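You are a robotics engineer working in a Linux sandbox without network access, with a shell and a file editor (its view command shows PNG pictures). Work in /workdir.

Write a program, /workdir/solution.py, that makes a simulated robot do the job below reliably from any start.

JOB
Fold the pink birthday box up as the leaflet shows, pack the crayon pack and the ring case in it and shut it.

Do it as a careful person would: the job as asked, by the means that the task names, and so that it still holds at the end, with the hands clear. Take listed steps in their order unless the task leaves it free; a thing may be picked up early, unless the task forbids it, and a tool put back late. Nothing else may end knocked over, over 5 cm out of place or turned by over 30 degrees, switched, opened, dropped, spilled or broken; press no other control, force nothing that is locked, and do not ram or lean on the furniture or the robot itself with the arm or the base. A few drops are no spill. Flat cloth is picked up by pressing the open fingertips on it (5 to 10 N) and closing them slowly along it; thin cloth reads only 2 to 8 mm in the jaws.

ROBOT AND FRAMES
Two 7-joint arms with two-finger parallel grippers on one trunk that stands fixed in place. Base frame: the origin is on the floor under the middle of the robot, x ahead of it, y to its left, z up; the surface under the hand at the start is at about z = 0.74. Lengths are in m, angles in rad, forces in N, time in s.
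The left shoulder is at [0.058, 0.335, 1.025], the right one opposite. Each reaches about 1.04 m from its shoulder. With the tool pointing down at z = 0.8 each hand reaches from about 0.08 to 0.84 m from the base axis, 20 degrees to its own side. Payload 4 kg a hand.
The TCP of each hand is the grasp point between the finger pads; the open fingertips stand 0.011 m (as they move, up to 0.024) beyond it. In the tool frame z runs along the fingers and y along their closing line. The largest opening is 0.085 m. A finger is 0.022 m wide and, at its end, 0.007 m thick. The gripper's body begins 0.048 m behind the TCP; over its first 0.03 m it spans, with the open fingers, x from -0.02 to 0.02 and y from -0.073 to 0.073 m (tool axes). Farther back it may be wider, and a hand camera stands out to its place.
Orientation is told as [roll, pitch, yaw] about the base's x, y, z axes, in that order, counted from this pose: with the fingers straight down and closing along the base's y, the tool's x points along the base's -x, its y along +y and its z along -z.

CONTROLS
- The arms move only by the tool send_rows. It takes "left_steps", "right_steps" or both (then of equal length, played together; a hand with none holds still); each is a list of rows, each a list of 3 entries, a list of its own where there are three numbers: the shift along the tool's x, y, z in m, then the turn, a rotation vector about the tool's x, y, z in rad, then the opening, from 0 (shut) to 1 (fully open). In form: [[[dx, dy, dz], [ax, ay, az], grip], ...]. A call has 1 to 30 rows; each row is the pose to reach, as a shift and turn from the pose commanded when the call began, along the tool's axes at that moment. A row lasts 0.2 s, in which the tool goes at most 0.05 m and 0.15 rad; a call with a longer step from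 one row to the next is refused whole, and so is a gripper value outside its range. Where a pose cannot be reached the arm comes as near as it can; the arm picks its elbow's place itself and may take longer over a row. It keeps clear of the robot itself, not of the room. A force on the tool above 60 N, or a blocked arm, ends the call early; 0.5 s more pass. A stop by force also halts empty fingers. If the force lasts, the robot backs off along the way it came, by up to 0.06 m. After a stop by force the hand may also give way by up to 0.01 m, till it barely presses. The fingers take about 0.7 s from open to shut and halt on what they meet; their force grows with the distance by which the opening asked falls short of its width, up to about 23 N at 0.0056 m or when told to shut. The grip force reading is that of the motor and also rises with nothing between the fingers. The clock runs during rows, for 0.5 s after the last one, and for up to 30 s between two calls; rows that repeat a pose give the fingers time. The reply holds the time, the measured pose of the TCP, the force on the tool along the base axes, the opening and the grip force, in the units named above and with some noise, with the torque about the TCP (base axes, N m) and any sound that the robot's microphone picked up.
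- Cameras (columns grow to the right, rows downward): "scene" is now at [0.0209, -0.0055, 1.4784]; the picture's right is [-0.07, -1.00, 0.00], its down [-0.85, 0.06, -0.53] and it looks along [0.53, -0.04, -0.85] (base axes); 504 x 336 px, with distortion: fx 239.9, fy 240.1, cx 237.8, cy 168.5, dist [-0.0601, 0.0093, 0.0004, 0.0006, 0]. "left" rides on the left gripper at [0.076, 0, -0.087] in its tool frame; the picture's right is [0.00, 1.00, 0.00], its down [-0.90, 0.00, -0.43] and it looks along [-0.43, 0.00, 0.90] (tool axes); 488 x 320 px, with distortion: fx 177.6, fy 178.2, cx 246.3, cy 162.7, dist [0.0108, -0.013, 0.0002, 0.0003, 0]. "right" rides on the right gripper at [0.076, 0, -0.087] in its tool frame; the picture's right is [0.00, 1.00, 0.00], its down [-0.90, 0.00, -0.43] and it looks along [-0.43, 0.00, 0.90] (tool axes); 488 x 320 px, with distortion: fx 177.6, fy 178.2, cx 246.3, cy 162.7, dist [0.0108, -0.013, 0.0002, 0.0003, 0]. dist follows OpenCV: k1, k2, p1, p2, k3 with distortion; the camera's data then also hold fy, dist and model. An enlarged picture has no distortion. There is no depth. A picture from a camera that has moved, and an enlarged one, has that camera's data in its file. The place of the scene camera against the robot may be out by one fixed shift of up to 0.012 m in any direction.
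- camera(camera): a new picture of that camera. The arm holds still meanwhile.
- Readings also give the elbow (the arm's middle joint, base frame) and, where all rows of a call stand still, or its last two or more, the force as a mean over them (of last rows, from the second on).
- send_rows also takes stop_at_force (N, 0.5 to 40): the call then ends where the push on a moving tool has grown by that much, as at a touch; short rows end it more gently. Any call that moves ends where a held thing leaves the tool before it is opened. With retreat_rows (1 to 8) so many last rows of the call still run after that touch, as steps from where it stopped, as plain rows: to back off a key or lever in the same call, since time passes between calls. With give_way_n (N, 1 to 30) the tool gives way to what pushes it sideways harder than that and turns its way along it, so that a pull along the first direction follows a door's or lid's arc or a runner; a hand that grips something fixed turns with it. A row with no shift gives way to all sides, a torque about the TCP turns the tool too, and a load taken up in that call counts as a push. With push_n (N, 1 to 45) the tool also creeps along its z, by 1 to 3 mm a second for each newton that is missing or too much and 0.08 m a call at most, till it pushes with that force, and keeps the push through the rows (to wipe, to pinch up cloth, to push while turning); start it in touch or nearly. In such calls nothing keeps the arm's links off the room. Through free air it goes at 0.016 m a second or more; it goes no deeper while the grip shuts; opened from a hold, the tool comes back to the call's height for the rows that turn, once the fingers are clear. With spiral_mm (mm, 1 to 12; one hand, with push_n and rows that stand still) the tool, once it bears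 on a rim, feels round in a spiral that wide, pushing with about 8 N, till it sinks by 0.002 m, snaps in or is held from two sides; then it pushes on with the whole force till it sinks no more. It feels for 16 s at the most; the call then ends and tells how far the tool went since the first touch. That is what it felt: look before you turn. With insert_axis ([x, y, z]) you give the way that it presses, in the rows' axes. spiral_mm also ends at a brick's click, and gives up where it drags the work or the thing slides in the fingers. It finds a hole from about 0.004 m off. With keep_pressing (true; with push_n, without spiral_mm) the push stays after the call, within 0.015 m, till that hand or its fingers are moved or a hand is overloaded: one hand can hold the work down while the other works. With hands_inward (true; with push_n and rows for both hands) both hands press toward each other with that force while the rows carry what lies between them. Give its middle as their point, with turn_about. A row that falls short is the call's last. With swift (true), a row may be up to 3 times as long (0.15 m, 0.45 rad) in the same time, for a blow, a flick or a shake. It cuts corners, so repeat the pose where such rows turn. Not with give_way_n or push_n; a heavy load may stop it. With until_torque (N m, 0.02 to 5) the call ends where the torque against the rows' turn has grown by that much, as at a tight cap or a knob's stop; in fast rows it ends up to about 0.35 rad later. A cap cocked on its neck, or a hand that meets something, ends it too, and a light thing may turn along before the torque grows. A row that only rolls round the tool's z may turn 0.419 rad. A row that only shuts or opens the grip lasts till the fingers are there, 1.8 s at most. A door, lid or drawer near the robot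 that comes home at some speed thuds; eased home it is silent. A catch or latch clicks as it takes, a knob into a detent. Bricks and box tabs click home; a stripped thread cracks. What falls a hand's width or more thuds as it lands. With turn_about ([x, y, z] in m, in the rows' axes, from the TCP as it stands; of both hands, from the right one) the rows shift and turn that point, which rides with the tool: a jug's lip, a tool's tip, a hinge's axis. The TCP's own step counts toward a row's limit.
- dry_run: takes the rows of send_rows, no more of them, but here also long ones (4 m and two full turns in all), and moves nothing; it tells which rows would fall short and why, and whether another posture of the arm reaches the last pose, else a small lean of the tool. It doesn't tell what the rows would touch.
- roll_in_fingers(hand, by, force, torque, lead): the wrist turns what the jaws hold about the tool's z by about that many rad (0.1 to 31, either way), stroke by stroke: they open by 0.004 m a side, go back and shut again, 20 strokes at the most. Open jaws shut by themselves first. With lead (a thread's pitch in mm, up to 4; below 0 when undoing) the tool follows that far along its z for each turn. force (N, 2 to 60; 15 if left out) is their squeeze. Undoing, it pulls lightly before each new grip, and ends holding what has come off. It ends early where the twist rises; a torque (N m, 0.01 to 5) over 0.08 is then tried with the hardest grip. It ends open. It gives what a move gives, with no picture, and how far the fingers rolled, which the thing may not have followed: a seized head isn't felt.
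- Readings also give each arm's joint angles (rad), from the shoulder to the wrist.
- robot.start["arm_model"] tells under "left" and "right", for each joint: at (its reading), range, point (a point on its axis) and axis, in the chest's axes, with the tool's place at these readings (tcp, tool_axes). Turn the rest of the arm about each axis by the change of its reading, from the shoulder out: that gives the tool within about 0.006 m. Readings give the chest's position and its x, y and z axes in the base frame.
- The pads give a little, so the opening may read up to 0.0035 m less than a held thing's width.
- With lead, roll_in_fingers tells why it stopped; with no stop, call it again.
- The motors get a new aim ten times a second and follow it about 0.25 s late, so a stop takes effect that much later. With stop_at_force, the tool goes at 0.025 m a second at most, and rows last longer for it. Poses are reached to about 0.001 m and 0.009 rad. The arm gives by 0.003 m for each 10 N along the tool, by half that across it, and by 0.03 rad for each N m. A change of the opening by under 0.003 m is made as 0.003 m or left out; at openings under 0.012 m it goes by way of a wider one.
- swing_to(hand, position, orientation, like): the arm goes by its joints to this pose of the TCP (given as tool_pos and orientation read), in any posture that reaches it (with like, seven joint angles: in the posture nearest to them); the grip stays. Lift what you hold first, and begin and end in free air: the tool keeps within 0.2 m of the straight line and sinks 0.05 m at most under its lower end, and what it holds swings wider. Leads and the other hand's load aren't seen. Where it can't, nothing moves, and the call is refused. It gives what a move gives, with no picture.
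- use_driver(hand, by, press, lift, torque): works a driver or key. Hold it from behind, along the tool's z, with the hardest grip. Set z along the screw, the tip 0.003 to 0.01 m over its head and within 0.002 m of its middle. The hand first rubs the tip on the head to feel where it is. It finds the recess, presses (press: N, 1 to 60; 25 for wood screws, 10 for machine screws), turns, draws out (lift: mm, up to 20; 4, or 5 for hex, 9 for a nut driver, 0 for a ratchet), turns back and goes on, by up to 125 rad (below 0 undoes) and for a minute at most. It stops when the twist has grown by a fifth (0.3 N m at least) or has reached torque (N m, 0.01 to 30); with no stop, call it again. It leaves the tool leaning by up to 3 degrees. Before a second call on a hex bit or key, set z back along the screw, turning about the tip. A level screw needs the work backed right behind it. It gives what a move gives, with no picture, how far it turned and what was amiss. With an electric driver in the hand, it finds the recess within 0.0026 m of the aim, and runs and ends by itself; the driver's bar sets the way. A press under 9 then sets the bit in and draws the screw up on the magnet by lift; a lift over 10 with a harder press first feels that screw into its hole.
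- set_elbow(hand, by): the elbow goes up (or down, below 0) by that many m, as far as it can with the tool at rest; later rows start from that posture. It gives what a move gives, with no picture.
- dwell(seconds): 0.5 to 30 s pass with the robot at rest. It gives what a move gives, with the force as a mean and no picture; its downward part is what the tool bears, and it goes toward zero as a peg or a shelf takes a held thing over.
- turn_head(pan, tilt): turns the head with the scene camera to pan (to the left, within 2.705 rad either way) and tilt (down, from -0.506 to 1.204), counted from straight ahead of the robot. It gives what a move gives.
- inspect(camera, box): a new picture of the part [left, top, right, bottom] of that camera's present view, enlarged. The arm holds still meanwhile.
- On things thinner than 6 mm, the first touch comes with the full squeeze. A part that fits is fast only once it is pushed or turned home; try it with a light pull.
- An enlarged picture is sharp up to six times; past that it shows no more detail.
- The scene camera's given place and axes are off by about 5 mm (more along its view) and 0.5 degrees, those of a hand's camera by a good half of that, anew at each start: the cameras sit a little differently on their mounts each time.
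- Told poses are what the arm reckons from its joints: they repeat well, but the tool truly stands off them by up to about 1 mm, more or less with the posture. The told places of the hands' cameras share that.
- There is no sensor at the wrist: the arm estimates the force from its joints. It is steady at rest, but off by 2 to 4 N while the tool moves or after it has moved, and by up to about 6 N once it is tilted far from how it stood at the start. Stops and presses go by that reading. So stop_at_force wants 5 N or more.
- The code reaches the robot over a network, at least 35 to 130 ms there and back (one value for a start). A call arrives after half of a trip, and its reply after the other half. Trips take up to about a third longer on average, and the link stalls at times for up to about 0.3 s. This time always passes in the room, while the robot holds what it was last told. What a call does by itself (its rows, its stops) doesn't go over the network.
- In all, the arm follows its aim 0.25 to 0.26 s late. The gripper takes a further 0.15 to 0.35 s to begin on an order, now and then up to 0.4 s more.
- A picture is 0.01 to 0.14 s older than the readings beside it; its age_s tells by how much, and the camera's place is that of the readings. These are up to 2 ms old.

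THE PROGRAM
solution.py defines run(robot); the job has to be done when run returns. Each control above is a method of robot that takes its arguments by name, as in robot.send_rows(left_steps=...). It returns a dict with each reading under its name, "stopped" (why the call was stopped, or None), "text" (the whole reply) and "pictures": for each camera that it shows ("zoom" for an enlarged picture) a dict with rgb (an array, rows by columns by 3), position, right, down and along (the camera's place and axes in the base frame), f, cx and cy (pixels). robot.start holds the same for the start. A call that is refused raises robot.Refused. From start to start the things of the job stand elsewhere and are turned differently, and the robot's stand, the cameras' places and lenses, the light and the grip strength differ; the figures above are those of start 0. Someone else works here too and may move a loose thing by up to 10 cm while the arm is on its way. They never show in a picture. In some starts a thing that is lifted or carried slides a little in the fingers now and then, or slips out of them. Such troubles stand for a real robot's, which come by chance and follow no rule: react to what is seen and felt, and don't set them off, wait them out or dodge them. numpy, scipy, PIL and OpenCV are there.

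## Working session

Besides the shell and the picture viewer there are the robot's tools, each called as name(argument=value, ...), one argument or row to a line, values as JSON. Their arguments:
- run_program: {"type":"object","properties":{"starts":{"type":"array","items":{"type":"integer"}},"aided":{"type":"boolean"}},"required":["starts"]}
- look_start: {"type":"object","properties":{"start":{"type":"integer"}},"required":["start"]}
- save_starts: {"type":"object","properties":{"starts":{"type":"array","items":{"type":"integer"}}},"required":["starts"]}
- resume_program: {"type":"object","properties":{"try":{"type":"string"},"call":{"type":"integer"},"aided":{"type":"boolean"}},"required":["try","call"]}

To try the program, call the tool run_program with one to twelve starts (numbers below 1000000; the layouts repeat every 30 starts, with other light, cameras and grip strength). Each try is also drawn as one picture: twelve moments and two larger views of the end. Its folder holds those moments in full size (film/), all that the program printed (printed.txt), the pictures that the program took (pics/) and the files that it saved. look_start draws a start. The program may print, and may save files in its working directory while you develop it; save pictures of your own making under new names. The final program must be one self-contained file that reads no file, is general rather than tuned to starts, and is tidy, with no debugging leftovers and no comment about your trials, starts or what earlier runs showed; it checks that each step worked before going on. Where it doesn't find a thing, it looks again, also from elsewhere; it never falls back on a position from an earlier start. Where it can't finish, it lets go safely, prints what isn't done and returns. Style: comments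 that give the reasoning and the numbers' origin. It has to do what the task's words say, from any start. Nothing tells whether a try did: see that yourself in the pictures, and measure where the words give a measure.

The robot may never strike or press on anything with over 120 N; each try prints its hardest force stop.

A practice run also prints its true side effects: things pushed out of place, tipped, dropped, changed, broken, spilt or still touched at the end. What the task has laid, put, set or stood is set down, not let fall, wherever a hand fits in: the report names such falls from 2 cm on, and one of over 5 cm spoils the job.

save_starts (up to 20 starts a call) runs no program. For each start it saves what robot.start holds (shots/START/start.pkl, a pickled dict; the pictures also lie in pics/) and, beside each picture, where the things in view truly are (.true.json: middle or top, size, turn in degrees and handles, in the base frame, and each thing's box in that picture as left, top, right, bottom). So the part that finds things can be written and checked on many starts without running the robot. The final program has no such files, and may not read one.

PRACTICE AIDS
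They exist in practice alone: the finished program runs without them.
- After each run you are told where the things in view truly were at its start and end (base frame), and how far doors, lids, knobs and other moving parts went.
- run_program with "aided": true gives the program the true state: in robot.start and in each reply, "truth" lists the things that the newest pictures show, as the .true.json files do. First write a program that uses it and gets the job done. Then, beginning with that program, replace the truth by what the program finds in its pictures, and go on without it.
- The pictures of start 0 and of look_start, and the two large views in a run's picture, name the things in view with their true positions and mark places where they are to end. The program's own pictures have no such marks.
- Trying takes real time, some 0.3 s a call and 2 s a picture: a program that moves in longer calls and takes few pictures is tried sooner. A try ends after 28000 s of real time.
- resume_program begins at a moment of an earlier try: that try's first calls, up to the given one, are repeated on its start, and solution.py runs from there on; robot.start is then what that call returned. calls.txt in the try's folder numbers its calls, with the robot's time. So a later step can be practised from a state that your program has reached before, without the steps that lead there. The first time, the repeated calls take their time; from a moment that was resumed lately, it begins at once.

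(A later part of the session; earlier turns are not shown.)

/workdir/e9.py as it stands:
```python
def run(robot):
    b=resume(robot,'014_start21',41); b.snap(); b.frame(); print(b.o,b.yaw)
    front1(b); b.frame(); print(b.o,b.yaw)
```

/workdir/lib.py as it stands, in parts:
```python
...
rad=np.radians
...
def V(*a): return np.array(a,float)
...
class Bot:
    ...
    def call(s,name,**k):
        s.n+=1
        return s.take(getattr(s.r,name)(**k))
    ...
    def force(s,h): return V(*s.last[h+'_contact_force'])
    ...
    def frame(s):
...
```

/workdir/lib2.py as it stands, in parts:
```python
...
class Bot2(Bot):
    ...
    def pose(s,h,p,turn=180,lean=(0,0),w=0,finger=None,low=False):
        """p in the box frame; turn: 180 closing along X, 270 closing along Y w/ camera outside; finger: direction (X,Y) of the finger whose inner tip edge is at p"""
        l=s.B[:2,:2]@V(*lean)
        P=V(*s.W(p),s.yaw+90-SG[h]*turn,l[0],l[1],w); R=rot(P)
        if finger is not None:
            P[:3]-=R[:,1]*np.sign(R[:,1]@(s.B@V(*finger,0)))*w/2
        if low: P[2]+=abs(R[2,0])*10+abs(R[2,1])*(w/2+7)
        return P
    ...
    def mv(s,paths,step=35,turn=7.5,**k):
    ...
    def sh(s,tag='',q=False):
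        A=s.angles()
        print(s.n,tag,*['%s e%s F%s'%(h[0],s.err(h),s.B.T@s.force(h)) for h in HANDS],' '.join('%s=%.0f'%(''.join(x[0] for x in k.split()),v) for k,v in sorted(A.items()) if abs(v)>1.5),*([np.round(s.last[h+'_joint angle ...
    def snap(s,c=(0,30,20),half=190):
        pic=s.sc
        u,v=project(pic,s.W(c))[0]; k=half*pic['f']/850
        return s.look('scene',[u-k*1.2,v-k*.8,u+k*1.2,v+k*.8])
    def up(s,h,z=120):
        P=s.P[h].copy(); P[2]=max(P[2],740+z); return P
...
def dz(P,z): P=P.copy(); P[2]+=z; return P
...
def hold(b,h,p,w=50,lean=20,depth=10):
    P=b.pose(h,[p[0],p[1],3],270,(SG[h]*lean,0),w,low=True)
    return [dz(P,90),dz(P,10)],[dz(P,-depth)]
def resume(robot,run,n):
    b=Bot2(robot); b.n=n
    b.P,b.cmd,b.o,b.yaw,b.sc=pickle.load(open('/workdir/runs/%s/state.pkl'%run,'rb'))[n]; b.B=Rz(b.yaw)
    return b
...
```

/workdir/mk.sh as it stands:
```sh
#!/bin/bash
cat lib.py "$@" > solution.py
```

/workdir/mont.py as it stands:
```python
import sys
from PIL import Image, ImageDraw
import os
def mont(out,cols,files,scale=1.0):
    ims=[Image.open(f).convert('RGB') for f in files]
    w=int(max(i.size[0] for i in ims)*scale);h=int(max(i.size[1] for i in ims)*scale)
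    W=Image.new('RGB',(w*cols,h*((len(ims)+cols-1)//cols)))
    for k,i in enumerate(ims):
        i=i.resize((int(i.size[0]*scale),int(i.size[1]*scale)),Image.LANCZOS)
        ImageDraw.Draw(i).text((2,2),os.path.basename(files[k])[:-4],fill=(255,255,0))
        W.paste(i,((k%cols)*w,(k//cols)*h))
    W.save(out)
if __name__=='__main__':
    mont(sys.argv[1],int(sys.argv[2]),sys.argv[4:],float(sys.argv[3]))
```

View /workdir/v/a.png

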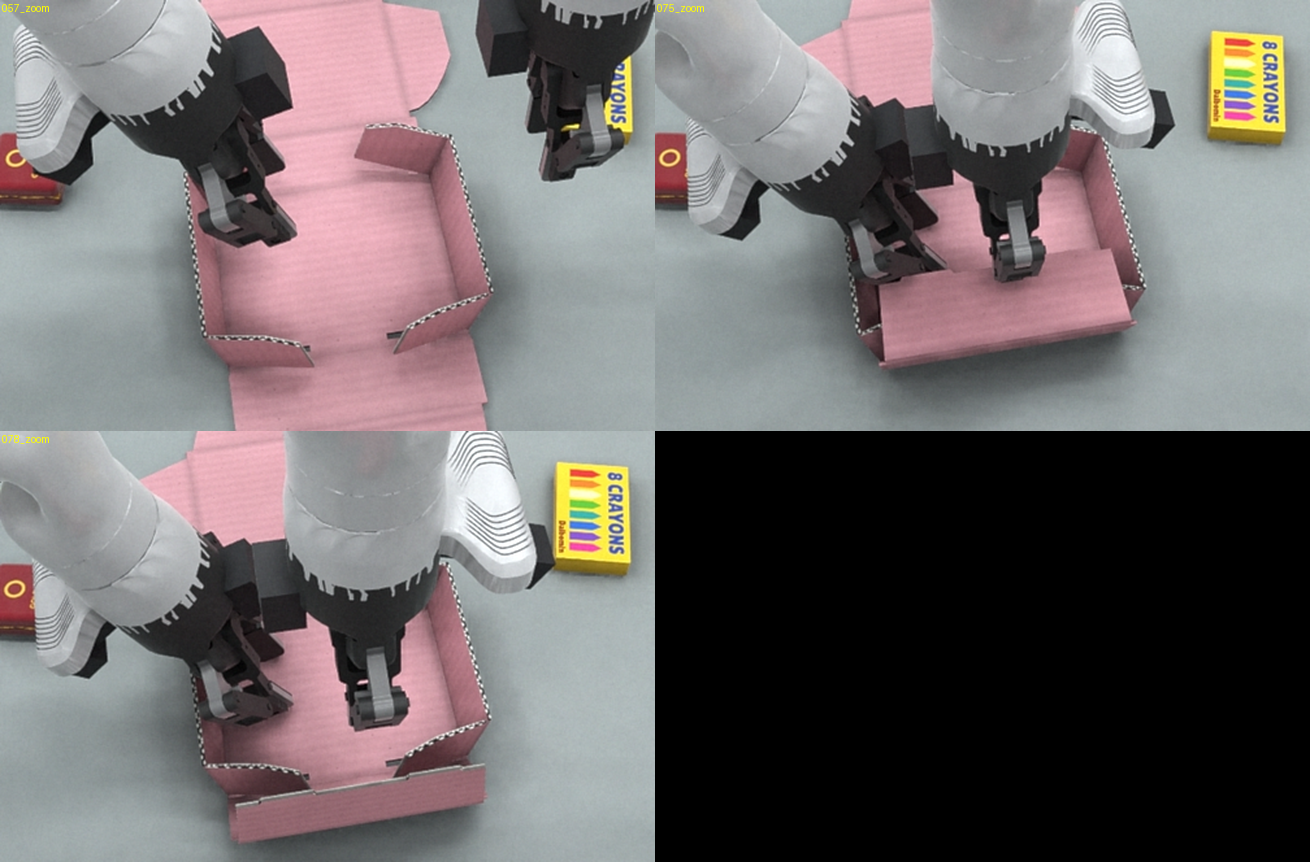

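```bash
cd /workdir && cat > front.py <<'EOF'
def chain(t1,t2,r,n=0.):
    "Y,z of the point at r along the inner wall and n off its outer face side"
    d=lambda a:V(-np.cos(rad(a)),np.sin(rad(a)))
    a=t1+t2
    return V(-66.5,1.5)+51.1*d(t1)+6.8*d(t1+t2/2)+r*d(a)+n*V(-np.sin(rad(a)),-np.cos(rad(a)))
def front1(b,h='right',X=6):
    o=OTHER[h]; out=V(0,-1); hp=hold(b,o,[SG[o]*25,32],w=8,lean=24,depth=14)
    def yz(y,z,w=85,lean=3.5): return b.pose(h,[X,y,z],270,out*lean,w,finger=out)
    def arc(a,r,z0=0): return yz(-66.5-r*np.cos(rad(a)),r*np.sin(rad(a))+z0)
    def at(t1,t2,r,w=85,n=1.5,lean=3.5,z0=0):
        y,z=chain(t1,t2,r,n)
        return yz(y,z+z0,w,lean)
    A=arc(0,106.5+7,-1.2)
    b.mv({o:hp[0],h:[dz(A,90),dz(A,12)]}); b.mv({o:hp[1],h:[A,A]},step=7)
    b.mv({h:[arc(0,100.5,-1.2)]},step=5); b.sh('bite',1)
    b.mv({h:[arc(a,100) for a in (1,2.5,5,8,12,16,20)]},step=8); b.sh('lift')
    for t in ((30,99),(40,98),(50,96),(62,92),(75,88),(88,86)):
        b.mv({h:[arc(t[0]-5,t[1]),arc(*t)]},step=10); b.sh(t)
    for t in ((90,20,30,60),(90,45,30,40),(90,70,30,40),(90,90,30,40),(90,110,30,40)):
        b.mv({h:[at(*t)]},step=10); b.sh(t)
    b.call('dwell',seconds=3); b.sh('held')
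    b.snap()
    b.mv({h:[at(90,90,30,40),at(80,60,30,40),at(60,40,30,40),at(40,40,30,40)]},step=15); b.sh('rel')
    b.snap()
EOF
./mk.sh lib2.py front.py e9.py
```

```text
(no output)
```

resume_program(
  try="014_start21",
  call=41,
  aided=true,
)

```text
start 21: the program ran to its end; ended at 144 s after 20 calls; force stops 0; side effects: party box is still touched; picture: runs/016_start21/film.png
truly, at the start (base frame, m): pink birthday box middle [0.436, 0.011, 0.741], turned -81.0 degrees; crayon pack middle [0.588, -0.187, 0.748], turned 174.0 degrees; pink birthday box inside top [0.438, 0.012, 0.743], turned -81.0 degrees; ring case middle [0.516, 0.233, 0.753], turned -3.0 degrees; pink birthday box right side middle [0.453, -0.094, 0.741], turned to -0.0 degrees (shut 90.0, open 0.0); pink birthday box right front ear middle [0.362, -0.109, 0.741], turned to -0.0 degrees (shut 90.0, open 0.0); pink birthday box left side middle [0.42, 0.117, 0.741], turned to -0.0 degrees (shut 90.0, open 0.0); pink birthday box right back ear middle [0.544, -0.08, 0.741], turned to 0.0 degrees (shut 90.0, open 0.0); pink birthday box left back ear middle [0.51, 0.132, 0.741], turned to 0.0 degrees (shut 90.0, open 0.0); pink birthday box left front ear middle [0.328, 0.103, 0.741], turned to -0.0 degrees (shut 90.0, open 0.0); pink birthday box front wall middle [0.345, -0.003, 0.741], turned to -0.0 degrees (shut 90.0, open 0.0); pink birthday box wall top middle [0.317, -0.008, 0.741], turned to -0.0 degrees (shut 90.0, open 0.0); pink birthday box back wall middle [0.528, 0.026, 0.741], turned to -0.0 degrees (shut 90.0, open 0.0); pink birthday box inner wall middle [0.289, -0.012, 0.741], turned to -0.0 degrees (shut 90.0, open 0.0); pink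 birthday box right lid wing middle [0.632, -0.055, 0.741], turned to 0.0 degrees (shut 90.0, open 0.0); pink birthday box left lid wing middle [0.601, 0.135, 0.741], turned to 0.0 degrees (shut 90.0, open 0.0)
truly, at the end (base frame, m): pink birthday box middle [0.438, 0.011, 0.741], turned -81.0 degrees; crayon pack middle [0.588, -0.187, 0.748], turned 174.0 degrees; pink birthday box inside top [0.44, 0.011, 0.743], turned -81.0 degrees; ring case middle [0.516, 0.233, 0.753], turned -3.0 degrees; pink birthday box left back ear middle [0.502, 0.084, 0.772], turned to 66.4 degrees (shut 90.0, open 0.0); pink birthday box left side middle [0.424, 0.097, 0.766], turned to 76.9 degrees (shut 90.0, open 0.0); pink birthday box back wall middle [0.529, 0.026, 0.741], turned to 0.2 degrees (shut 90.0, open 0.0); pink birthday box right front ear middle [0.377, -0.06, 0.773], turned to 73.1 degrees (shut 90.0, open 0.0); pink birthday box front wall middle [0.347, -0.004, 0.743], turned to 2.5 degrees (shut 90.0, open 0.0); pink birthday box wall top middle [0.319, -0.008, 0.744], turned to 1.9 degrees (shut 90.0, open 0.0); pink birthday box left front ear middle [0.358, 0.059, 0.773], turned to 73.6 degrees (shut 90.0, open 0.0); pink birthday box inner wall middle [0.291, -0.013, 0.746], turned to -1.5 degrees (shut 90.0, open 0.0); pink birthday box right back ear middle [0.518, -0.038, 0.773], turned to 74.1 degrees (shut 90.0, open 0.0); pink birthday box right side middle [0.452, -0.076, 0.766], turned to 76.0 degrees (shut 90.0, open 0.0); pink birthday box lid middle [0.615, 0.04, 0.742], turned to -0.1 degrees (shut 90.0, open 0.0); pink birthday box left lid wing middle [0.603, 0.135, 0.742], turned to 0.0 degrees (shut 90.0, open 0.0)
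truly, parts that move: pink birthday box right side turns from 90 (shut) to 0 (open) degrees: -0 at the start, -0 to 76 on the way, 76 at the end; pink birthday box right front ear turns from 90 (shut) to 0 (open) degrees: -0 at the start, -0 to 73.1 on the way, 73.1 at the end; pink birthday box left side turns from 90 (shut) to 0 (open) degrees: -0 at the start, -0 to 76.9 on the way, 76.9 at the end; pink birthday box right back ear turns from 90 (shut) to 0 (open) degrees: 0 at the start, 0 to 74.1 on the way, 74.1 at the end; pink birthday box left back ear turns from 90 (shut) to 0 (open) degrees: 0 at the start, 0 to 73.3 on the way, 66.4 at the end; pink birthday box left front ear turns from 90 (shut) to 0 (open) degrees: -0 at the start, -0 to 73.6 on the way, 73.6 at the end; pink birthday box front wall turns from 90 (shut) to 0 (open) degrees: -0 at the start, -0 to 15.5 on the way, 2.5 at the end; pink birthday box wall top turns from 90 (shut) to 0 (open) degrees: -0 at the start, -0 to 13.5 on the way, 1.9 at the end
[437.  11. 740.] -80.82646455771805
45 bite l e[ 1.4  1.8 13.3] F[-2.2 -3.2 26.7] r e[-0.6 -4.9  0.6] F[-1.1 -8.   5.2] lbe=66 lfe=74 ls=77 rbe=74 rfe=73 rs=76 [ 0.1  0.8 -0.5  2.  -0.1  0.2 -2. ] [ 0.8  0.7 -0.2  2.   0.4  0.4 -2.7]
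46 lift l e[ 1.5  2.  13.3] F[-2.1 -2.8 26.7] r e[ 0.4 -3.9 -0.8] F[-0.6 -4.7  1. ] fw=10 iw=8 lbe=66 lfe=74 ls=77 rbe=74 rfe=73 rs=76 wt=9
47 (30, 99) l e[ 1.5  2.  13.3] F[-2.  -2.7 26.8] r e[ 0.4 -4.1 -0.7] F[ 0.4 -5.8  1.7] fw=16 iw=12 lbe=66 lfe=74 ls=77 rbe=74 rfe=73 rs=76 wt=14
48 (40, 98) l e[ 1.6  2.1 13.3] F[-2.  -2.9 26.8] r e[ 0.  -0.1 -0.6] F[-1.  -0.7  0.8] fw=2 iw=-2 lbe=66 lfe=74 ls=77 rbe=74 rfe=73 rs=76 wt=2
49 (50, 96) l e[ 1.7  2.1 13.3] F[-1.9 -2.9 26.9] r e[0.  0.2 0. ] F[-1.6  1.1 -0.5] fw=2 iw=-2 lbe=66 lfe=74 ls=77 rbe=74 rfe=73 rs=76 wt=2
50 (62, 92) l e[ 1.7  2.1 13.3] F[-1.9 -2.9 26.8] r e[0.2 0.1 0.5] F[-0.1 -0.9  0.2] fw=2 iw=-2 lbe=66 lfe=74 ls=77 rbe=74 rfe=73 rs=76 wt=2
51 (75, 88) l e[ 1.7  2.1 13.3] F[-2.  -3.  26.8] r e[ 0.1 -0.2  0.1] F[-1.2 -1.3  0.7] fw=2 iw=-2 lbe=66 lfe=74 ls=77 rbe=74 rfe=73 rs=76 wt=2
52 (88, 86) l e[ 1.7  2.1 13.3] F[-1.9 -2.9 26.7] r e[-0.2 -0.5 -0.4] F[-0.4 -0.2  1.7] fw=2 iw=-2 lbe=66 lfe=74 ls=77 rbe=74 rfe=73 rs=76 wt=2
53 (90, 20, 30, 60) l e[ 1.7  2.1 13.3] F[-1.9 -2.9 26.7] r e[-0.2 -0.3  0.2] F[-0.9 -0.4 -0.3] fw=2 iw=-2 lbe=66 lfe=74 ls=77 rbe=74 rfe=73 rs=76 wt=2
54 (90, 45, 30, 40) l e[ 1.7  2.1 13.3] F[-1.8 -2.9 26.6] r e[ 0.1 -0.3  0.5] F[-0.4 -0.5  0.7] fw=2 iw=-2 lbe=66 lfe=74 ls=77 rbe=74 rfe=73 rs=76 wt=2
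55 (90, 70, 30, 40) l e[ 1.8  2.1 13.3] F[-1.8 -3.  26.7] r e[0.2 0.  0.1] F[-0.6 -0.4  1.4] fw=2 iw=-2 lbe=66 lfe=74 ls=77 rbe=74 rfe=73 rs=76 wt=2
56 (90, 90, 30, 40) l e[ 1.8  2.1 13.3] F[-1.7 -2.9 26.7] r e[-0.5 -0.5  0.4] F[-1.  -1.   1.8] fw=2 iw=-2 lbe=66 lfe=74 ls=77 rbe=74 rfe=73 rs=76 wt=2
57 (90, 110, 30, 40) l e[ 1.8  2.1 13.3] F[-1.7 -2.9 26.6] r e[-0.2 -0.2  0.1] F[-1.1 -0.5  0.9] fw=2 iw=-2 lbe=66 lfe=74 ls=77 rbe=74 rfe=73 rs=76 wt=2
58 held l e[ 1.8  2.1 13.3] F[-1.6 -2.8 26.7] r e[-0.3 -0.2  0.2] F[-1.  -0.6  0.8] fw=2 lbe=66 lfe=74 ls=77 rbe=74 rfe=73 rs=76 wt=2
60 rel l e[ 1.8  2.2 13.3] F[-1.5 -2.8 26.7] r e[-0.3  0.   0.3] F[-0.8  0.5  1.1] fw=2 lbe=66 lfe=74 ls=77 rbe=74 rfe=73 rs=76 wt=2
[438.  11. 740.] -80.77011375627228
```

```bash
cd /workdir && cat > front.py <<'EOF'
def chain(t1,t2,r,n=0.,share=.5):
    "Y,z of the point at r along the inner wall and n off its outer face side"
    d=lambda a:V(-np.cos(rad(a)),np.sin(rad(a)))
    a=t1+t2
    return V(-66.5,1.5)+51.1*d(t1)+6.8*d(t1+t2*share)+r*d(a)+n*V(-np.sin(rad(a)),-np.cos(rad(a)))
def front1(b,h='right',X=6):
    o=OTHER[h]; out=V(0,-1); hp=hold(b,o,[SG[o]*20,28],w=8,lean=24,depth=14)
    def yz(y,z,w=85,lean=3.5): return b.pose(h,[X,y,z],270,out*lean,w,finger=out)
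    def at(t1,t2,r,w=85,n=1.5,lean=3.5,z0=0,share=.5):
        y,z=chain(t1,t2,r,n,share)
        return yz(y,z+z0,w,lean)
    A=at(0,0,48.6+7,z0=-1.2)
    b.mv({o:hp[0],h:[dz(A,90),dz(A,12)]}); b.mv({o:hp[1],h:[A,A]},step=7)
    b.mv({h:[at(0,0,42.6,z0=-1.2)]},step=5); b.sh('bite',1)
    b.mv({h:[at(0,a,42.6) for a in (2,5,9,14,20,27,35,43)]+[yz(-147,35),yz(-137,37),yz(-126,36)]},step=8); b.sh('up')
    b.mv({h:[yz(-126,26,w,0) for w in np.linspace(85,8,14)]+[yz(-124.2,26,0,0)]*4},step=8); b.sh('pinch'); print(b.last[h+'_width'])
    for t in ((10,20,30),(40,50,60),(70,80,90)):
        b.mv({h:[at(a,90-a,23,0,0,0,share=.2) for a in t]},step=10); b.sh(t)
    b.call('dwell',seconds=3); b.sh('held')
    b.snap()
    P=b.P[h].copy(); P[6]=12
    b.mv({h:[P]*3+[at(a,90-a,23,60,1.5,0,share=.2) for a in (75,55)]+[yz(-125,60,70,0),yz(-125,115,70,0)]},step=15); b.sh('rel')
    b.snap()
def front2(b,h='right',X=6):
    def two(L,w,lean):
        return b.pose(h,[X,*L],270,(0,-lean),w,finger=(0,1))
    def outer(p,w,lean):
        return two(V(*p)-7*V(np.cos(rad(lean)),np.sin(rad(lean))),w,lean)
    w=36; l=15
    b.mv({h:[b.up(h,115),outer((-135,115),w,l),outer((-135,58),w,l)]}); b.sh('behind',1)
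    for t in ((50,45,14),(70,55,14),(88,65,14),(90,80,18),(90,90,26)):
        b.mv({h:[outer(chain(*t,1.5,.2),w,l)]},step=10); b.sh(t)
    b.snap()
    for tot,w,l in ((180,32,15),(195,32,12),(210,31,8),(225,28,4),(240,22,0),(255,16,0),(268,10,0),(270,0,0)):
        L=chain(90,tot-90,26,1.5)
        if w==0: L=V(-63.1,L[1])
        r=b.mv({h:[two(L,w,l)]*3},step=10); b.sh(tot); print('   w',b.last[h+'_width'],[v for k,v in r.items() if 'sound' in k])
    b.snap()
    P=b.P[h].copy(); P[6]=25
    b.mv({h:[P]*3+[dz(P,80)]},step=15); b.sh('rel'); b.snap()
EOF
cat > e9.py <<'EOF'
def run(robot):
    b=resume(robot,'014_start21',41); b.snap(); b.frame(); print(b.o,b.yaw)
    front1(b); b.frame(); print(b.o,b.yaw)
    front2(b); b.frame(); print(b.o,b.yaw)
EOF
./mk.sh lib2.py front.py e9.py
```

```text
(no output)
```

resume_program(
  try="014_start21",
  call=41,
  aided=true,
)

```text
start 21: the program crashed; ended at 162 s after 26 calls; force stops 1, the hardest at 62 N; side effects: party box is still touched; party box inner is still touched; picture: runs/017_start21/film.png
truly, at the start (base frame, m): pink birthday box middle [0.436, 0.011, 0.741], turned -81.0 degrees; crayon pack middle [0.588, -0.187, 0.748], turned 174.0 degrees; pink birthday box inside top [0.438, 0.012, 0.743], turned -81.0 degrees; ring case middle [0.516, 0.233, 0.753], turned -3.0 degrees; pink birthday box right side middle [0.453, -0.094, 0.741], turned to -0.0 degrees (shut 90.0, open 0.0); pink birthday box right front ear middle [0.362, -0.109, 0.741], turned to -0.0 degrees (shut 90.0, open 0.0); pink birthday box left side middle [0.42, 0.117, 0.741], turned to -0.0 degrees (shut 90.0, open 0.0); pink birthday box right back ear middle [0.544, -0.08, 0.741], turned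 to 0.0 degrees (shut 90.0, open 0.0); pink birthday box left back ear middle [0.51, 0.132, 0.741], turned to 0.0 degrees (shut 90.0, open 0.0); pink birthday box left front ear middle [0.328, 0.103, 0.741], turned to -0.0 degrees (shut 90.0, open 0.0); pink birthday box front wall middle [0.345, -0.003, 0.741], turned to -0.0 degrees (shut 90.0, open 0.0); pink birthday box wall top middle [0.317, -0.008, 0.741], turned to -0.0 degrees (shut 90.0, open 0.0); pink birthday box back wall middle [0.528, 0.026, 0.741], turned to -0.0 degrees (shut 90.0, open 0.0); pink birthday box inner wall middle [0.289, -0.012, 0.741], turned to -0.0 degrees (shut 90.0, open 0.0); pink birthday box right lid wing middle [0.632, -0.055, 0.741], turned to 0.0 degrees (shut 90.0, open 0.0); pink birthday box left lid wing middle [0.601, 0.135, 0.741], turned to 0.0 degrees (shut 90.0, open 0.0)
truly, at the end (base frame, m): pink birthday box middle [0.44, 0.011, 0.741], turned -81.0 degrees; crayon pack middle [0.588, -0.187, 0.748], turned 174.0 degrees; pink birthday box inside top [0.442, 0.012, 0.743], turned -81.0 degrees; ring case middle [0.516, 0.233, 0.753], turned -3.0 degrees; pink birthday box inner wall middle [0.39, 0.003, 0.818], turned to 33.6 degrees (shut 90.0, open 0.0); pink birthday box wall top middle [0.374, 0.0, 0.796], turned to 9.3 degrees (shut 90.0, open 0.0); pink birthday box left back ear middle [0.5, 0.086, 0.775], turned to 73.2 degrees (shut 90.0, open 0.0); pink birthday box front wall middle [0.374, 0.0, 0.767], turned to 88.3 degrees (shut 90.0, open 0.0); pink birthday box left side middle [0.426, 0.1, 0.766], turned to 70.8 degrees (shut 90.0, open 0.0); pink birthday box back wall middle [0.531, 0.026, 0.742], turned to 0.1 degrees (shut 90.0, open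 0.0); pink birthday box right front ear middle [0.389, -0.061, 0.775], turned to 91.6 degrees (shut 90.0, open 0.0); pink birthday box left front ear middle [0.369, 0.063, 0.775], turned to 91.3 degrees (shut 90.0, open 0.0); pink birthday box right back ear middle [0.521, -0.041, 0.775], turned to 74.0 degrees (shut 90.0, open 0.0); pink birthday box right side middle [0.455, -0.078, 0.766], turned to 70.2 degrees (shut 90.0, open 0.0); pink birthday box lid middle [0.617, 0.04, 0.742], turned to -0.1 degrees (shut 90.0, open 0.0); pink birthday box left lid wing middle [0.605, 0.136, 0.742], turned to 0.0 degrees (shut 90.0, open 0.0)
truly, parts that move: pink birthday box right side turns from 90 (shut) to 0 (open) degrees: -0 at the start, -0 to 76 on the way, 70.2 at the end; pink birthday box right front ear turns from 90 (shut) to 0 (open) degrees: -0 at the start, -0 to 98.8 on the way, 91.6 at the end; pink birthday box left side turns from 90 (shut) to 0 (open) degrees: -0 at the start, -0 to 76.8 on the way, 70.8 at the end; pink birthday box right back ear turns from 90 (shut) to 0 (open) degrees: 0 at the start, 0 to 74.1 on the way, 74 at the end; pink birthday box left back ear turns from 90 (shut) to 0 (open) degrees: 0 at the start, 0 to 73.3 on the way, 73.2 at the end; pink birthday box left front ear turns from 90 (shut) to 0 (open) degrees: -0 at the start, -0 to 99.1 on the way, 91.3 at the end; pink birthday box front wall turns from 90 (shut) to 0 (open) degrees: -0 at the start, -0 to 93.2 on the way, 88.3 at the end; pink birthday box wall top turns from 90 (shut) to 0 (open) degrees: -0 at the start, -0 to 13.5 on the way, 9.3 at the end
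] [ 1.3  0.5  0.2  2.2  0.4  0.3 -2.9]
56 (50, 45, 14) l e[ 2.1  2.3 13.1] F[-1.6 -2.5 26.5] r e[ 0.2  0.3 -0. ] F[0.3 0.1 1.6] fw=56 iw=28 lbe=73 lfe=76 ls=71 rbe=74 rfe=75 rs=71 wt=7
57 (70, 55, 14) l e[ 2.1  2.3 13.1] F[-1.4 -2.4 26.3] r e[ 0.1 -1.   0.1] F[ 0.6 -0.4  1.4] fw=74 iw=29 lbe=73 lfe=83 ls=71 rbe=74 rfe=83 rs=70 wt=8
58 (88, 65, 14) l e[ 2.1  2.4 13.1] F[-1.4 -2.2 26.2] r e[-0.6 -0.8  1.5] F[ 1.3 -1.   4.6] fw=90 iw=31 lbe=73 lfe=93 ls=71 rbe=74 rfe=93 rs=70 wt=9
59 (90, 80, 18) l e[ 2.2  2.8 13.4] F[-1.1 -1.9 26. ] r e[-0.8 -0.1  3.9] F[ 0.  -1.7  8.3] fw=91 iw=30 lbe=73 lfe=95 ls=71 rbe=74 rfe=95 rs=70 wt=9
60 (90, 90, 26) l e[ 2.3  2.7 13.4] F[-1.  -2.3 25.8] r e[-0.9  0.6  3. ] F[-0.7 -0.9  6.6] fw=90 iw=31 lbe=73 lfe=94 ls=71 rbe=74 rfe=94 rs=70 wt=9
62 180 l e[ 2.3  3.1 13.4] F[-0.9 -1.5 25.4] r e[-0.6 -2.3  1.1] F[ 0.5 -5.5  5. ] fw=93 iw=26 lbe=73 lfe=99 ls=71 rbe=74 rfe=99 rs=70 wt=8
   w 0.0347 []
63 195 l e[ 2.2  4.1 13. ] F[-1.3 -0.5 25.1] r e[-0.7 -2.7  7.7] F[  3.3 -11.5  17.9] fw=93 iw=27 lbe=73 lfe=98 ls=71 rbe=74 rfe=98 rs=70 wt=8
   w 0.0347 []
64 210 l e[ 2.2  4.2 12.8] F[-1.6 -0.9 24.3] r e[-1.  -3.7 14.1] F[  7.1 -15.9  30. ] fw=91 iw=30 lbe=73 lfe=96 ls=71 rbe=74 rfe=96 rs=70 wt=8
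   w 0.0347 []
65 225 l e[ 2.1  4.3 12.7] F[-1.5 -1.5 23.3] r e[-1.2 -3.  20.3] F[  9.2 -19.4  41.2] fw=89 iw=35 lbe=73 lfe=92 ls=71 rbe=74 rfe=92 rs=70 wt=8
   w 0.0307 []
66 240 l e[ 2.   4.6 12.6] F[-2.7 -1.1 23.3] r e[-1.5 -1.8 26. ] F[ 10.5 -22.8  53.6] fw=88 iw=36 lbe=73 lfe=91 ls=71 rbe=74 rfe=91 rs=70 wt=9
   w 0.0264 []
STOP 67 stopped in row 3 (right hand): the force on the tool passed its limit at 62 N (the reading
Traceback (most recent call last):
  File "solution.py", line 251, in run
    front2(b); b.frame(); print(b.o,b.yaw)
    ~~~~~~^^^
  File "solution.py", line 244, in front2
    r=b.mv({h:[two(L,w,l)]*3},step=10); b.sh(tot); print('   w',b.last[h+'_width'],[v for k,v in r.items() if 'sound' in k])
  File "solution.py", line 135, in mv
    rep=s.play(**rows,**k)
  File "solution.py", line 50, in play
    raise RuntimeError(rep['stopped'])
RuntimeError: stopped in row 3 (right hand): the force on the tool passed its limit at 62 N (the readings are from after the stop); the commanded pose is now the measured one
```

```bash
cd /workdir && head -n 12 runs/017_start21/printed.txt | cut -c1-190; python3 mont.py v/a.png 2 1.2 runs/017_start21/pics/*zoom.png
```

```text
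[437.  11. 740.] -80.82646455771805
45 bite l e[ 1.6  1.6 13.4] F[-2.5 -3.4 27.2] r e[-0.1 -4.8  0.6] F[-0.5 -7.6  4.3] lbe=73 lfe=74 ls=77 rbe=74 rfe=73 rs=76 [ 0.1  0.8 -0.5  2.  -0.2  0.2 -1.9] [ 0.8  0.7 -0.2  2.   0.4  0.
46 up l e[ 1.9  2.  13.3] F[-2.4 -2.4 26.2] r e[ 0.5 -3.1 -1.3] F[-1.5 -1.1  0.9] iw=72 lbe=73 lfe=74 ls=77 rbe=74 rfe=73 rs=76 wt=11
47 pinch l e[ 1.9  2.  13.3] F[-2.  -2.6 26.3] r e[-0.1  2.   0.1] F[-0.6  3.5  0.5] fw=6 iw=70 lbe=73 lfe=74 ls=77 rbe=74 rfe=73 rs=76 wt=14
0.0033
48 (10, 20, 30) l e[ 2.   1.9 13.6] F[-2.3 -3.  27.5] r e[-0.4  3.2 -2.7] F[-1.3  5.2 -7.9] fw=33 iw=46 lbe=73 lfe=74 ls=77 rbe=74 rfe=73 rs=76 wt=9
49 (40, 50, 60) l e[ 1.9  1.7 14.9] F[-2.4 -3.9 30. ] r e[-0.2  0.2 -1. ] F[ 1.   2.4 -9.2] bw=3 fw=56 iw=26 lbe=73 lfe=77 ls=74 rbe=74 rfe=77 rs=74 wt=6
50 (70, 80, 90) l e[ 2.1  1.6 14.8] F[-2.2 -3.9 30.1] r e[ 0.2 -0.7 -0.1] F[ 0.1 -3.5 -8.2] bw=3 fw=84 iw=2 lbe=73 lfe=87 ls=72 rbe=74 rfe=87 rs=72 wt=2
51 held l e[ 2.2  1.8 14.8] F[-2.2 -3.7 30.3] r e[ 0.3 -0.4  0. ] F[ 0.8 -2.7 -8.6] bw=3 fw=84 iw=2 lbe=73 lfe=87 ls=72 rbe=74 rfe=87 rs=72 wt=2
53 rel l e[ 2.   2.2 13.1] F[-1.4 -2.5 26.3] r e[-0.3 -0.4  1. ] F[-0.1  1.1 -0.5] fw=45 iw=26 lbe=73 lfe=74 ls=72 rbe=74 rfe=73 rs=72 wt=7
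[439.  11. 740.] -80.77011375627228
55 behind l e[ 2.1  2.3 13.1] F[-1.2 -2.5 26. ] r e[-0.7 -0.1 -0.4] F[ 0.2 -0.1  3.1] fw=45 iw=26 lbe=73 lfe=74 ls=72 rbe=74 rfe=73 rs=72 wt=7 [ 0.1  0.8 -0.5  2.  -0.2  0.2 -1.9] [ 1.3  0.5
```

View /workdir/v/a.png

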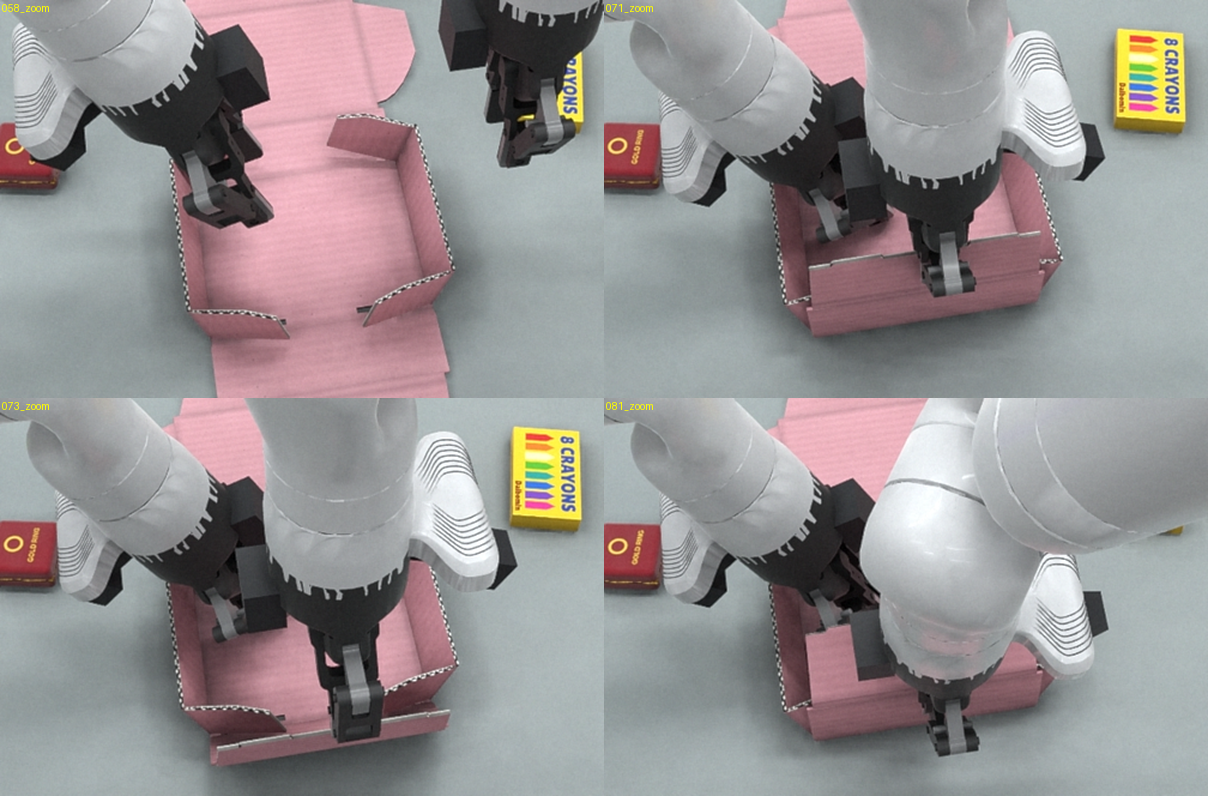

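```bash
cd /workdir && grep bent runs/014_start21/printed.txt | cut -c1-150; cat > e9.py <<'EOF'
def run(robot):
    b=resume(robot,'017_start21',50); b.n=51; b.snap(); b.frame(); print(b.o,b.yaw)
    h='right'; X=6; out=V(0,-1)
    def yz(y,z,w=85,lean=3.5): return b.pose(h,[X,y,z],270,out*lean,w,finger=out)
    def at(t1,t2,r,w=85,n=1.5,lean=0,z0=0,share=.2):
        y,z=chain(t1,t2,r,n,share)
        return yz(y,z+z0,w,lean)
    P=b.P[h].copy(); P[6]=12
    b.mv({h:[P]*3+[at(88,0,24,w) for w in (20,28,36,44)]+[at(90,0,30,44)]},step=10); b.sh('open')
    for t in (20,40,60,75,90,105,120):
        r=b.mv({h:[at(90,t-8,30,44),at(90,t,30,44)]},step=8); b.sh(t)
        if b.force(h)[2]>25: break
    b.call('dwell',seconds=3); b.sh('held')
    b.snap()
    b.mv({h:[at(90,90,30,44),at(80,70,30,44),at(60,60,30,44),at(40,50,30,44)]},step=15); b.sh('rel')
    b.snap()
EOF
./mk.sh lib2.py front.py e9.py
```

```text
10 bent l e[0.4 0.5 9.6] F[-3.7 -1.8 22.1] r e[ 0.1 -0.1  2.3] F[ 1.7 -0.1  4.9] rbe=-3 rfe=-3 rs=136
18 bent l e[-0.5  0.   2.1] F[-4.4 -0.2  4. ] r e[-0.   1.2  9.5] F[ 2.7 -3.8 20.7] lbe=-5 lfe=-5 ls=137 rs=78
```

resume_program(
  try="017_start21",
  call=51,
  aided=true,
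)

```text
start 21: the program ran to its end; ended at 155 s after 12 calls; force stops 0; side effects: party box is still touched; picture: runs/018_start21/film.png
truly, at the start (base frame, m): pink birthday box middle [0.436, 0.011, 0.741], turned -81.0 degrees; crayon pack middle [0.588, -0.187, 0.748], turned 174.0 degrees; pink birthday box inside top [0.438, 0.012, 0.743], turned -81.0 degrees; ring case middle [0.516, 0.233, 0.753], turned -3.0 degrees; pink birthday box right side middle [0.453, -0.094, 0.741], turned to -0.0 degrees (shut 90.0, open 0.0); pink birthday box right front ear middle [0.362, -0.109, 0.741], turned to -0.0 degrees (shut 90.0, open 0.0); pink birthday box left side middle [0.42, 0.117, 0.741], turned to -0.0 degrees (shut 90.0, open 0.0); pink birthday box right back ear middle [0.544, -0.08, 0.741], turned to 0.0 degrees (shut 90.0, open 0.0); pink birthday box left back ear middle [0.51, 0.132, 0.741], turned to 0.0 degrees (shut 90.0, open 0.0); pink birthday box left front ear middle [0.328, 0.103, 0.741], turned to -0.0 degrees (shut 90.0, open 0.0); pink birthday box front wall middle [0.345, -0.003, 0.741], turned to -0.0 degrees (shut 90.0, open 0.0); pink birthday box wall top middle [0.317, -0.008, 0.741], turned to -0.0 degrees (shut 90.0, open 0.0); pink birthday box back wall middle [0.528, 0.026, 0.741], turned to -0.0 degrees (shut 90.0, open 0.0); pink birthday box inner wall middle [0.289, -0.012, 0.741], turned to -0.0 degrees (shut 90.0, open 0.0); pink birthday box right lid wing middle [0.632, -0.055, 0.741], turned to 0.0 degrees (shut 90.0, open 0.0); pink birthday box left lid wing middle [0.601, 0.135, 0.741], turned to 0.0 degrees (shut 90.0, open 0.0)
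truly, at the end (base frame, m): pink birthday box middle [0.439, 0.011, 0.741], turned -81.0 degrees; crayon pack middle [0.588, -0.187, 0.748], turned 174.0 degrees; pink birthday box inside top [0.441, 0.011, 0.743], turned -81.0 degrees; ring case middle [0.516, 0.233, 0.753], turned -3.0 degrees; pink birthday box inner wall middle [0.334, -0.006, 0.809], turned to 37.1 degrees (shut 90.0, open 0.0); pink birthday box wall top middle [0.336, -0.006, 0.781], turned to 6.8 degrees (shut 90.0, open 0.0); pink birthday box left back ear middle [0.501, 0.084, 0.773], turned to 70.9 degrees (shut 90.0, open 0.0); pink birthday box left side middle [0.425, 0.098, 0.766], turned to 75.1 degrees (shut 90.0, open 0.0); pink birthday box front wall middle [0.356, -0.003, 0.76], turned to 45.7 degrees (shut 90.0, open 0.0); pink birthday box back wall middle [0.53, 0.026, 0.741], turned to 0.2 degrees (shut 90.0, open 0.0); pink birthday box right front ear middle [0.378, -0.061, 0.774], turned to 73.2 degrees (shut 90.0, open 0.0); pink birthday box left front ear middle [0.359, 0.06, 0.773], turned to 73.6 degrees (shut 90.0, open 0.0); pink birthday box right back ear middle [0.519, -0.038, 0.773], turned to 74.0 degrees (shut 90.0, open 0.0); pink birthday box right side middle [0.453, -0.076, 0.766], turned to 74.7 degrees (shut 90.0, open 0.0); pink birthday box lid middle [0.616, 0.04, 0.742], turned to -0.2 degrees (shut 90.0, open 0.0); pink birthday box left lid wing middle [0.603, 0.135, 0.742], turned to 0.0 degrees (shut 90.0, open 0.0)
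truly, parts that move: pink birthday box right side turns from 90 (shut) to 0 (open) degrees: -0 at the start, -0 to 76 on the way, 74.7 at the end; pink birthday box right front ear turns from 90 (shut) to 0 (open) degrees: -0 at the start, -0 to 96.1 on the way, 73.2 at the end; pink birthday box left side turns from 90 (shut) to 0 (open) degrees: -0 at the start, -0 to 76.8 on the way, 75.1 at the end; pink birthday box right back ear turns from 90 (shut) to 0 (open) degrees: 0 at the start, 0 to 74.1 on the way, 74 at the end; pink birthday box left back ear turns from 90 (shut) to 0 (open) degrees: 0 at the start, 0 to 73.3 on the way, 70.9 at the end; pink birthday box left front ear turns from 90 (shut) to 0 (open) degrees: -0 at the start, -0 to 94.8 on the way, 73.6 at the end; pink birthday box front wall turns from 90 (shut) to 0 (open) degrees: -0 at the start, -0 to 83.8 on the way, 45.7 at the end; pink birthday box wall top turns from 90 (shut) to 0 (open) degrees: -0 at the start, -0 to 14.6 on the way, 6.8 at the end
[439.  11. 740.] -80.77011375627228
53 open l e[ 2.1  1.9 13.3] F[-1.3 -2.5 26. ] r e[-0.4 -0.1 -0. ] F[ 0.1 -0.7 -0.5] fw=71 iw=36 lbe=73 lfe=82 ls=72 rbe=74 rfe=82 rs=71 wt=9
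54 20 l e[ 2.1  2.  13.3] F[-1.4 -2.6 26.3] r e[-0.5  0.1  1. ] F[-0.4 -1.8  1.9] fw=76 iw=39 lbe=73 lfe=85 ls=72 rbe=74 rfe=84 rs=71 wt=10
55 40 l e[ 2.1  2.  13.3] F[-1.4 -2.6 26.3] r e[-0.1  0.2  0.2] F[-1.8 -1.2  2.5] fw=79 iw=48 lbe=73 lfe=86 ls=72 rbe=74 rfe=85 rs=71 wt=12
56 60 l e[ 2.1  3.8 13.5] F[-2.5 -0.1 25.6] r e[-0.3 -3.7  3.3] F[ 0.7 -7.8 10.3] fw=78 iw=54 lbe=73 lfe=85 ls=72 rbe=74 rfe=85 rs=71 wt=14
57 75 l e[ 2.   4.1 13.5] F[-2.2  0.8 25.3] r e[-0.  -3.5  4.4] F[ 0.9 -8.  10.6] fw=78 iw=64 lbe=72 lfe=86 ls=72 rbe=74 rfe=86 rs=71 wt=15
58 90 l e[ 2.1  4.4 13.4] F[-1.6  2.  25.1] r e[-0.1 -2.9 10.4] F[ 3.2 -8.7 20.2] fw=80 iw=67 lbe=71 lfe=88 ls=72 rbe=74 rfe=89 rs=72 wt=13
59 105 l e[ 2.1  4.4 13.3] F[-1.5  2.6 24.9] r e[-0.3 -0.7 16.6] F[ 4.5 -7.4 30. ] fw=81 iw=71 lbe=71 lfe=90 ls=73 rbe=74 rfe=91 rs=72 wt=11
60 held l e[ 2.   4.4 13.3] F[-1.9  2.1 25.6] r e[-0.3 -2.  10.8] F[ 2.6 -7.6 20.6] fw=83 iw=76 lbe=71 lfe=95 ls=75 rbe=74 rfe=96 rs=74 wt=11
62 rel l e[ 2.   3.  13.3] F[-2.6 -1.7 24.9] r e[-0.2  0.1 -0.2] F[0.  1.9 0.9] fw=46 iw=37 lbe=71 lfe=74 ls=75 rbe=74 rfe=73 rs=75 wt=7
```

```bash
cd /workdir && cat > e9.py <<'EOF'
def run(robot):
    b=resume(robot,'014_start21',10); b.snap()
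    h='right'; out=V(1,0); hinge=(81.5,0)
    def at(a,r=40.3,lean=20,w=30,n=1.5,z0=0.):
        a=rad(a); d=r*np.cos(a)+n*np.sin(a); z=z0+r*np.sin(a)+n*(1-np.cos(a))
        return b.pose(h,[*(V(*hinge)+out*d),z],180,out*lean,w,finger=out)
    b.sh('start'); last=141
    for end in (141,150,158,166,174):
        L=[at(a) for a in np.arange(last,end,8)]+[at(end)]
        b.mv({h:L+[L[-1]]*20},step=12); b.sh('bent %d'%end)
        b.mv({h:[at(a) for a in np.arange(end,70,-15)]+[at(70)]},step=20); b.sh('rel'); last=70
EOF
./mk.sh lib2.py front.py e9.py
```

```text
(no output)
```

resume_program(
  try="014_start21",
  call=10,
  aided=true,
)

```text
start 21: the program ran to its end; ended at 82 s after 15 calls; force stops 0; side effects: party box is still touched; picture: runs/019_start21/film.png
truly, at the start (base frame, m): pink birthday box middle [0.436, 0.011, 0.741], turned -81.0 degrees; crayon pack middle [0.588, -0.187, 0.748], turned 174.0 degrees; pink birthday box inside top [0.438, 0.012, 0.743], turned -81.0 degrees; ring case middle [0.516, 0.233, 0.753], turned -3.0 degrees; pink birthday box right side middle [0.453, -0.094, 0.741], turned to -0.0 degrees (shut 90.0, open 0.0); pink birthday box right front ear middle [0.362, -0.109, 0.741], turned to -0.0 degrees (shut 90.0, open 0.0); pink birthday box left side middle [0.42, 0.117, 0.741], turned to -0.0 degrees (shut 90.0, open 0.0); pink birthday box right back ear middle [0.544, -0.08, 0.741], turned to 0.0 degrees (shut 90.0, open 0.0); pink birthday box left back ear middle [0.51, 0.132, 0.741], turned to 0.0 degrees (shut 90.0, open 0.0); pink birthday box left front ear middle [0.328, 0.103, 0.741], turned to -0.0 degrees (shut 90.0, open 0.0); pink birthday box front wall middle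 [0.345, -0.003, 0.741], turned to -0.0 degrees (shut 90.0, open 0.0); pink birthday box wall top middle [0.317, -0.008, 0.741], turned to -0.0 degrees (shut 90.0, open 0.0); pink birthday box back wall middle [0.528, 0.026, 0.741], turned to -0.0 degrees (shut 90.0, open 0.0); pink birthday box inner wall middle [0.289, -0.012, 0.741], turned to -0.0 degrees (shut 90.0, open 0.0); pink birthday box right lid wing middle [0.632, -0.055, 0.741], turned to 0.0 degrees (shut 90.0, open 0.0); pink birthday box left lid wing middle [0.601, 0.135, 0.741], turned to 0.0 degrees (shut 90.0, open 0.0)
truly, at the end (base frame, m): pink birthday box middle [0.437, 0.012, 0.741], turned -81.0 degrees; crayon pack middle [0.588, -0.187, 0.748], turned 174.0 degrees; pink birthday box inside top [0.439, 0.012, 0.743], turned -81.0 degrees; ring case middle [0.516, 0.233, 0.753], turned -3.0 degrees; pink birthday box right side middle [0.449, -0.066, 0.767], turned to 95.5 degrees (shut 90.0, open 0.0); pink birthday box left side middle [0.42, 0.117, 0.742], turned to 0.1 degrees (shut 90.0, open 0.0); pink birthday box right front ear middle [0.369, -0.099, 0.769], turned to -42.6 degrees (shut 90.0, open 0.0); pink birthday box right back ear middle [0.536, -0.072, 0.769], turned to -42.6 degrees (shut 90.0, open 0.0); pink birthday box back wall middle [0.528, 0.026, 0.741], turned to 0.1 degrees (shut 90.0, open 0.0); pink birthday box front wall middle [0.346, -0.003, 0.742], turned to 0.0 degrees (shut 90.0, open 0.0); pink birthday box left back ear middle [0.511, 0.132, 0.742], turned to 0.1 degrees (shut 90.0, open 0.0); pink birthday box left front ear middle [0.329, 0.103, 0.742], turned to 0.0 degrees (shut 90.0, open 0.0); pink birthday box wall top middle [0.317,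 -0.007, 0.742], turned to -0.0 degrees (shut 90.0, open 0.0); pink birthday box inner wall middle [0.289, -0.012, 0.742], turned to -0.0 degrees (shut 90.0, open 0.0); pink birthday box lid middle [0.614, 0.04, 0.742], turned to -0.1 degrees (shut 90.0, open 0.0); pink birthday box left lid wing middle [0.602, 0.135, 0.742], turned to 0.0 degrees (shut 90.0, open 0.0)
truly, parts that move: pink birthday box right side turns from 90 (shut) to 0 (open) degrees: -0 at the start, -0 to 160.3 on the way, 95.5 at the end; pink birthday box right front ear turns from 90 (shut) to 0 (open) degrees: -0 at the start, -76.4 to -0 on the way, -42.6 at the end; pink birthday box left side turns from 90 (shut) to 0 (open) degrees: -0 at the start, -0 to 0.1 on the way, 0.1 at the end; pink birthday box right back ear turns from 90 (shut) to 0 (open) degrees: 0 at the start, -76.4 to 0 on the way, -42.6 at the end; pink birthday box left back ear turns from 90 (shut) to 0 (open) degrees: 0 at the start, 0 to 0.1 on the way, 0.1 at the end; pink birthday box left front ear turns from 90 (shut) to 0 (open) degrees: -0 at the start, -0 to -0 on the way, 0 at the end; pink birthday box front wall turns from 90 (shut) to 0 (open) degrees: -0 at the start, -0 to -0 on the way, 0 at the end; pink birthday box wall top turns from 90 (shut) to 0 (open) degrees: -0 at the start, -0 to -0 on the way, -0 at the end
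11 start l e[0.5 0.5 9.5] F[-3.7 -1.8 22.1] r e[ 0.2 -0.2  2.1] F[ 1.7 -0.1  4.9] rbe=-3 rfe=-3 rs=136
12 bent 141 l e[0.5 0.5 9.5] F[-3.8 -1.8 22.2] r e[ 0.2 -0.2  2.1] F[1.7 0.  4.9] rbe=-3 rfe=-3 rs=136
13 rel l e[0.5 0.5 9.5] F[-3.7 -1.8 22.1] r e[-0.  -0.2 -0.1] F[-0.9 -1.6  1.4] rs=80
15 bent 150 l e[0.5 0.5 9.5] F[-3.7 -1.8 22. ] r e[ 1.6 -0.   2.9] F[ 4.1 -2.7  9.7] rbe=-18 rfe=-18 rs=143
16 rel l e[0.5 0.6 9.5] F[-3.7 -1.8 22.2] r e[-0.6 -0.5  0.3] F[-2.   0.1  0.7] rbe=-4 rfe=-5 rs=84
18 bent 158 l e[0.5 0.6 9.5] F[-3.7 -1.8 21.9] r e[ 1.7 -0.4  4.2] F[ 4.  -3.6 11.8] rbe=-38 rfe=-38 rs=149
19 rel l e[0.5 0.6 9.5] F[-3.9 -1.8 22.2] r e[ 0.1 -0.8  0.1] F[-1.3 -0.9 -0.1] rbe=-16 rfe=-16 rs=88
21 bent 166 l e[0.5 0.6 9.5] F[-3.9 -1.7 21.9] r e[ 1.3 -0.5  3.6] F[ 4.3 -2.9 10.7] rbe=-70 rfe=-70 rs=158
22 rel l e[0.5 0.7 9.5] F[-3.9 -1.8 22.2] r e[ 0.2 -0.6 -0.2] F[-1.7  0.3  1.6] rbe=-37 rfe=-37 rs=93
24 bent 174 l e[0.4 0.7 9.5] F[-4.  -1.8 21.2] r e[ 5.2 -0.4  5.4] F[ 7.7 -3.9 14.6] rbe=-76 rfe=-76 rs=160
25 rel l e[0.4 0.8 9.5] F[-3.8 -1.8 21.3] r e[ 0.1 -0.5  0.6] F[-1.8 -0.4  1.5] rbe=-43 rfe=-43 rs=96
```

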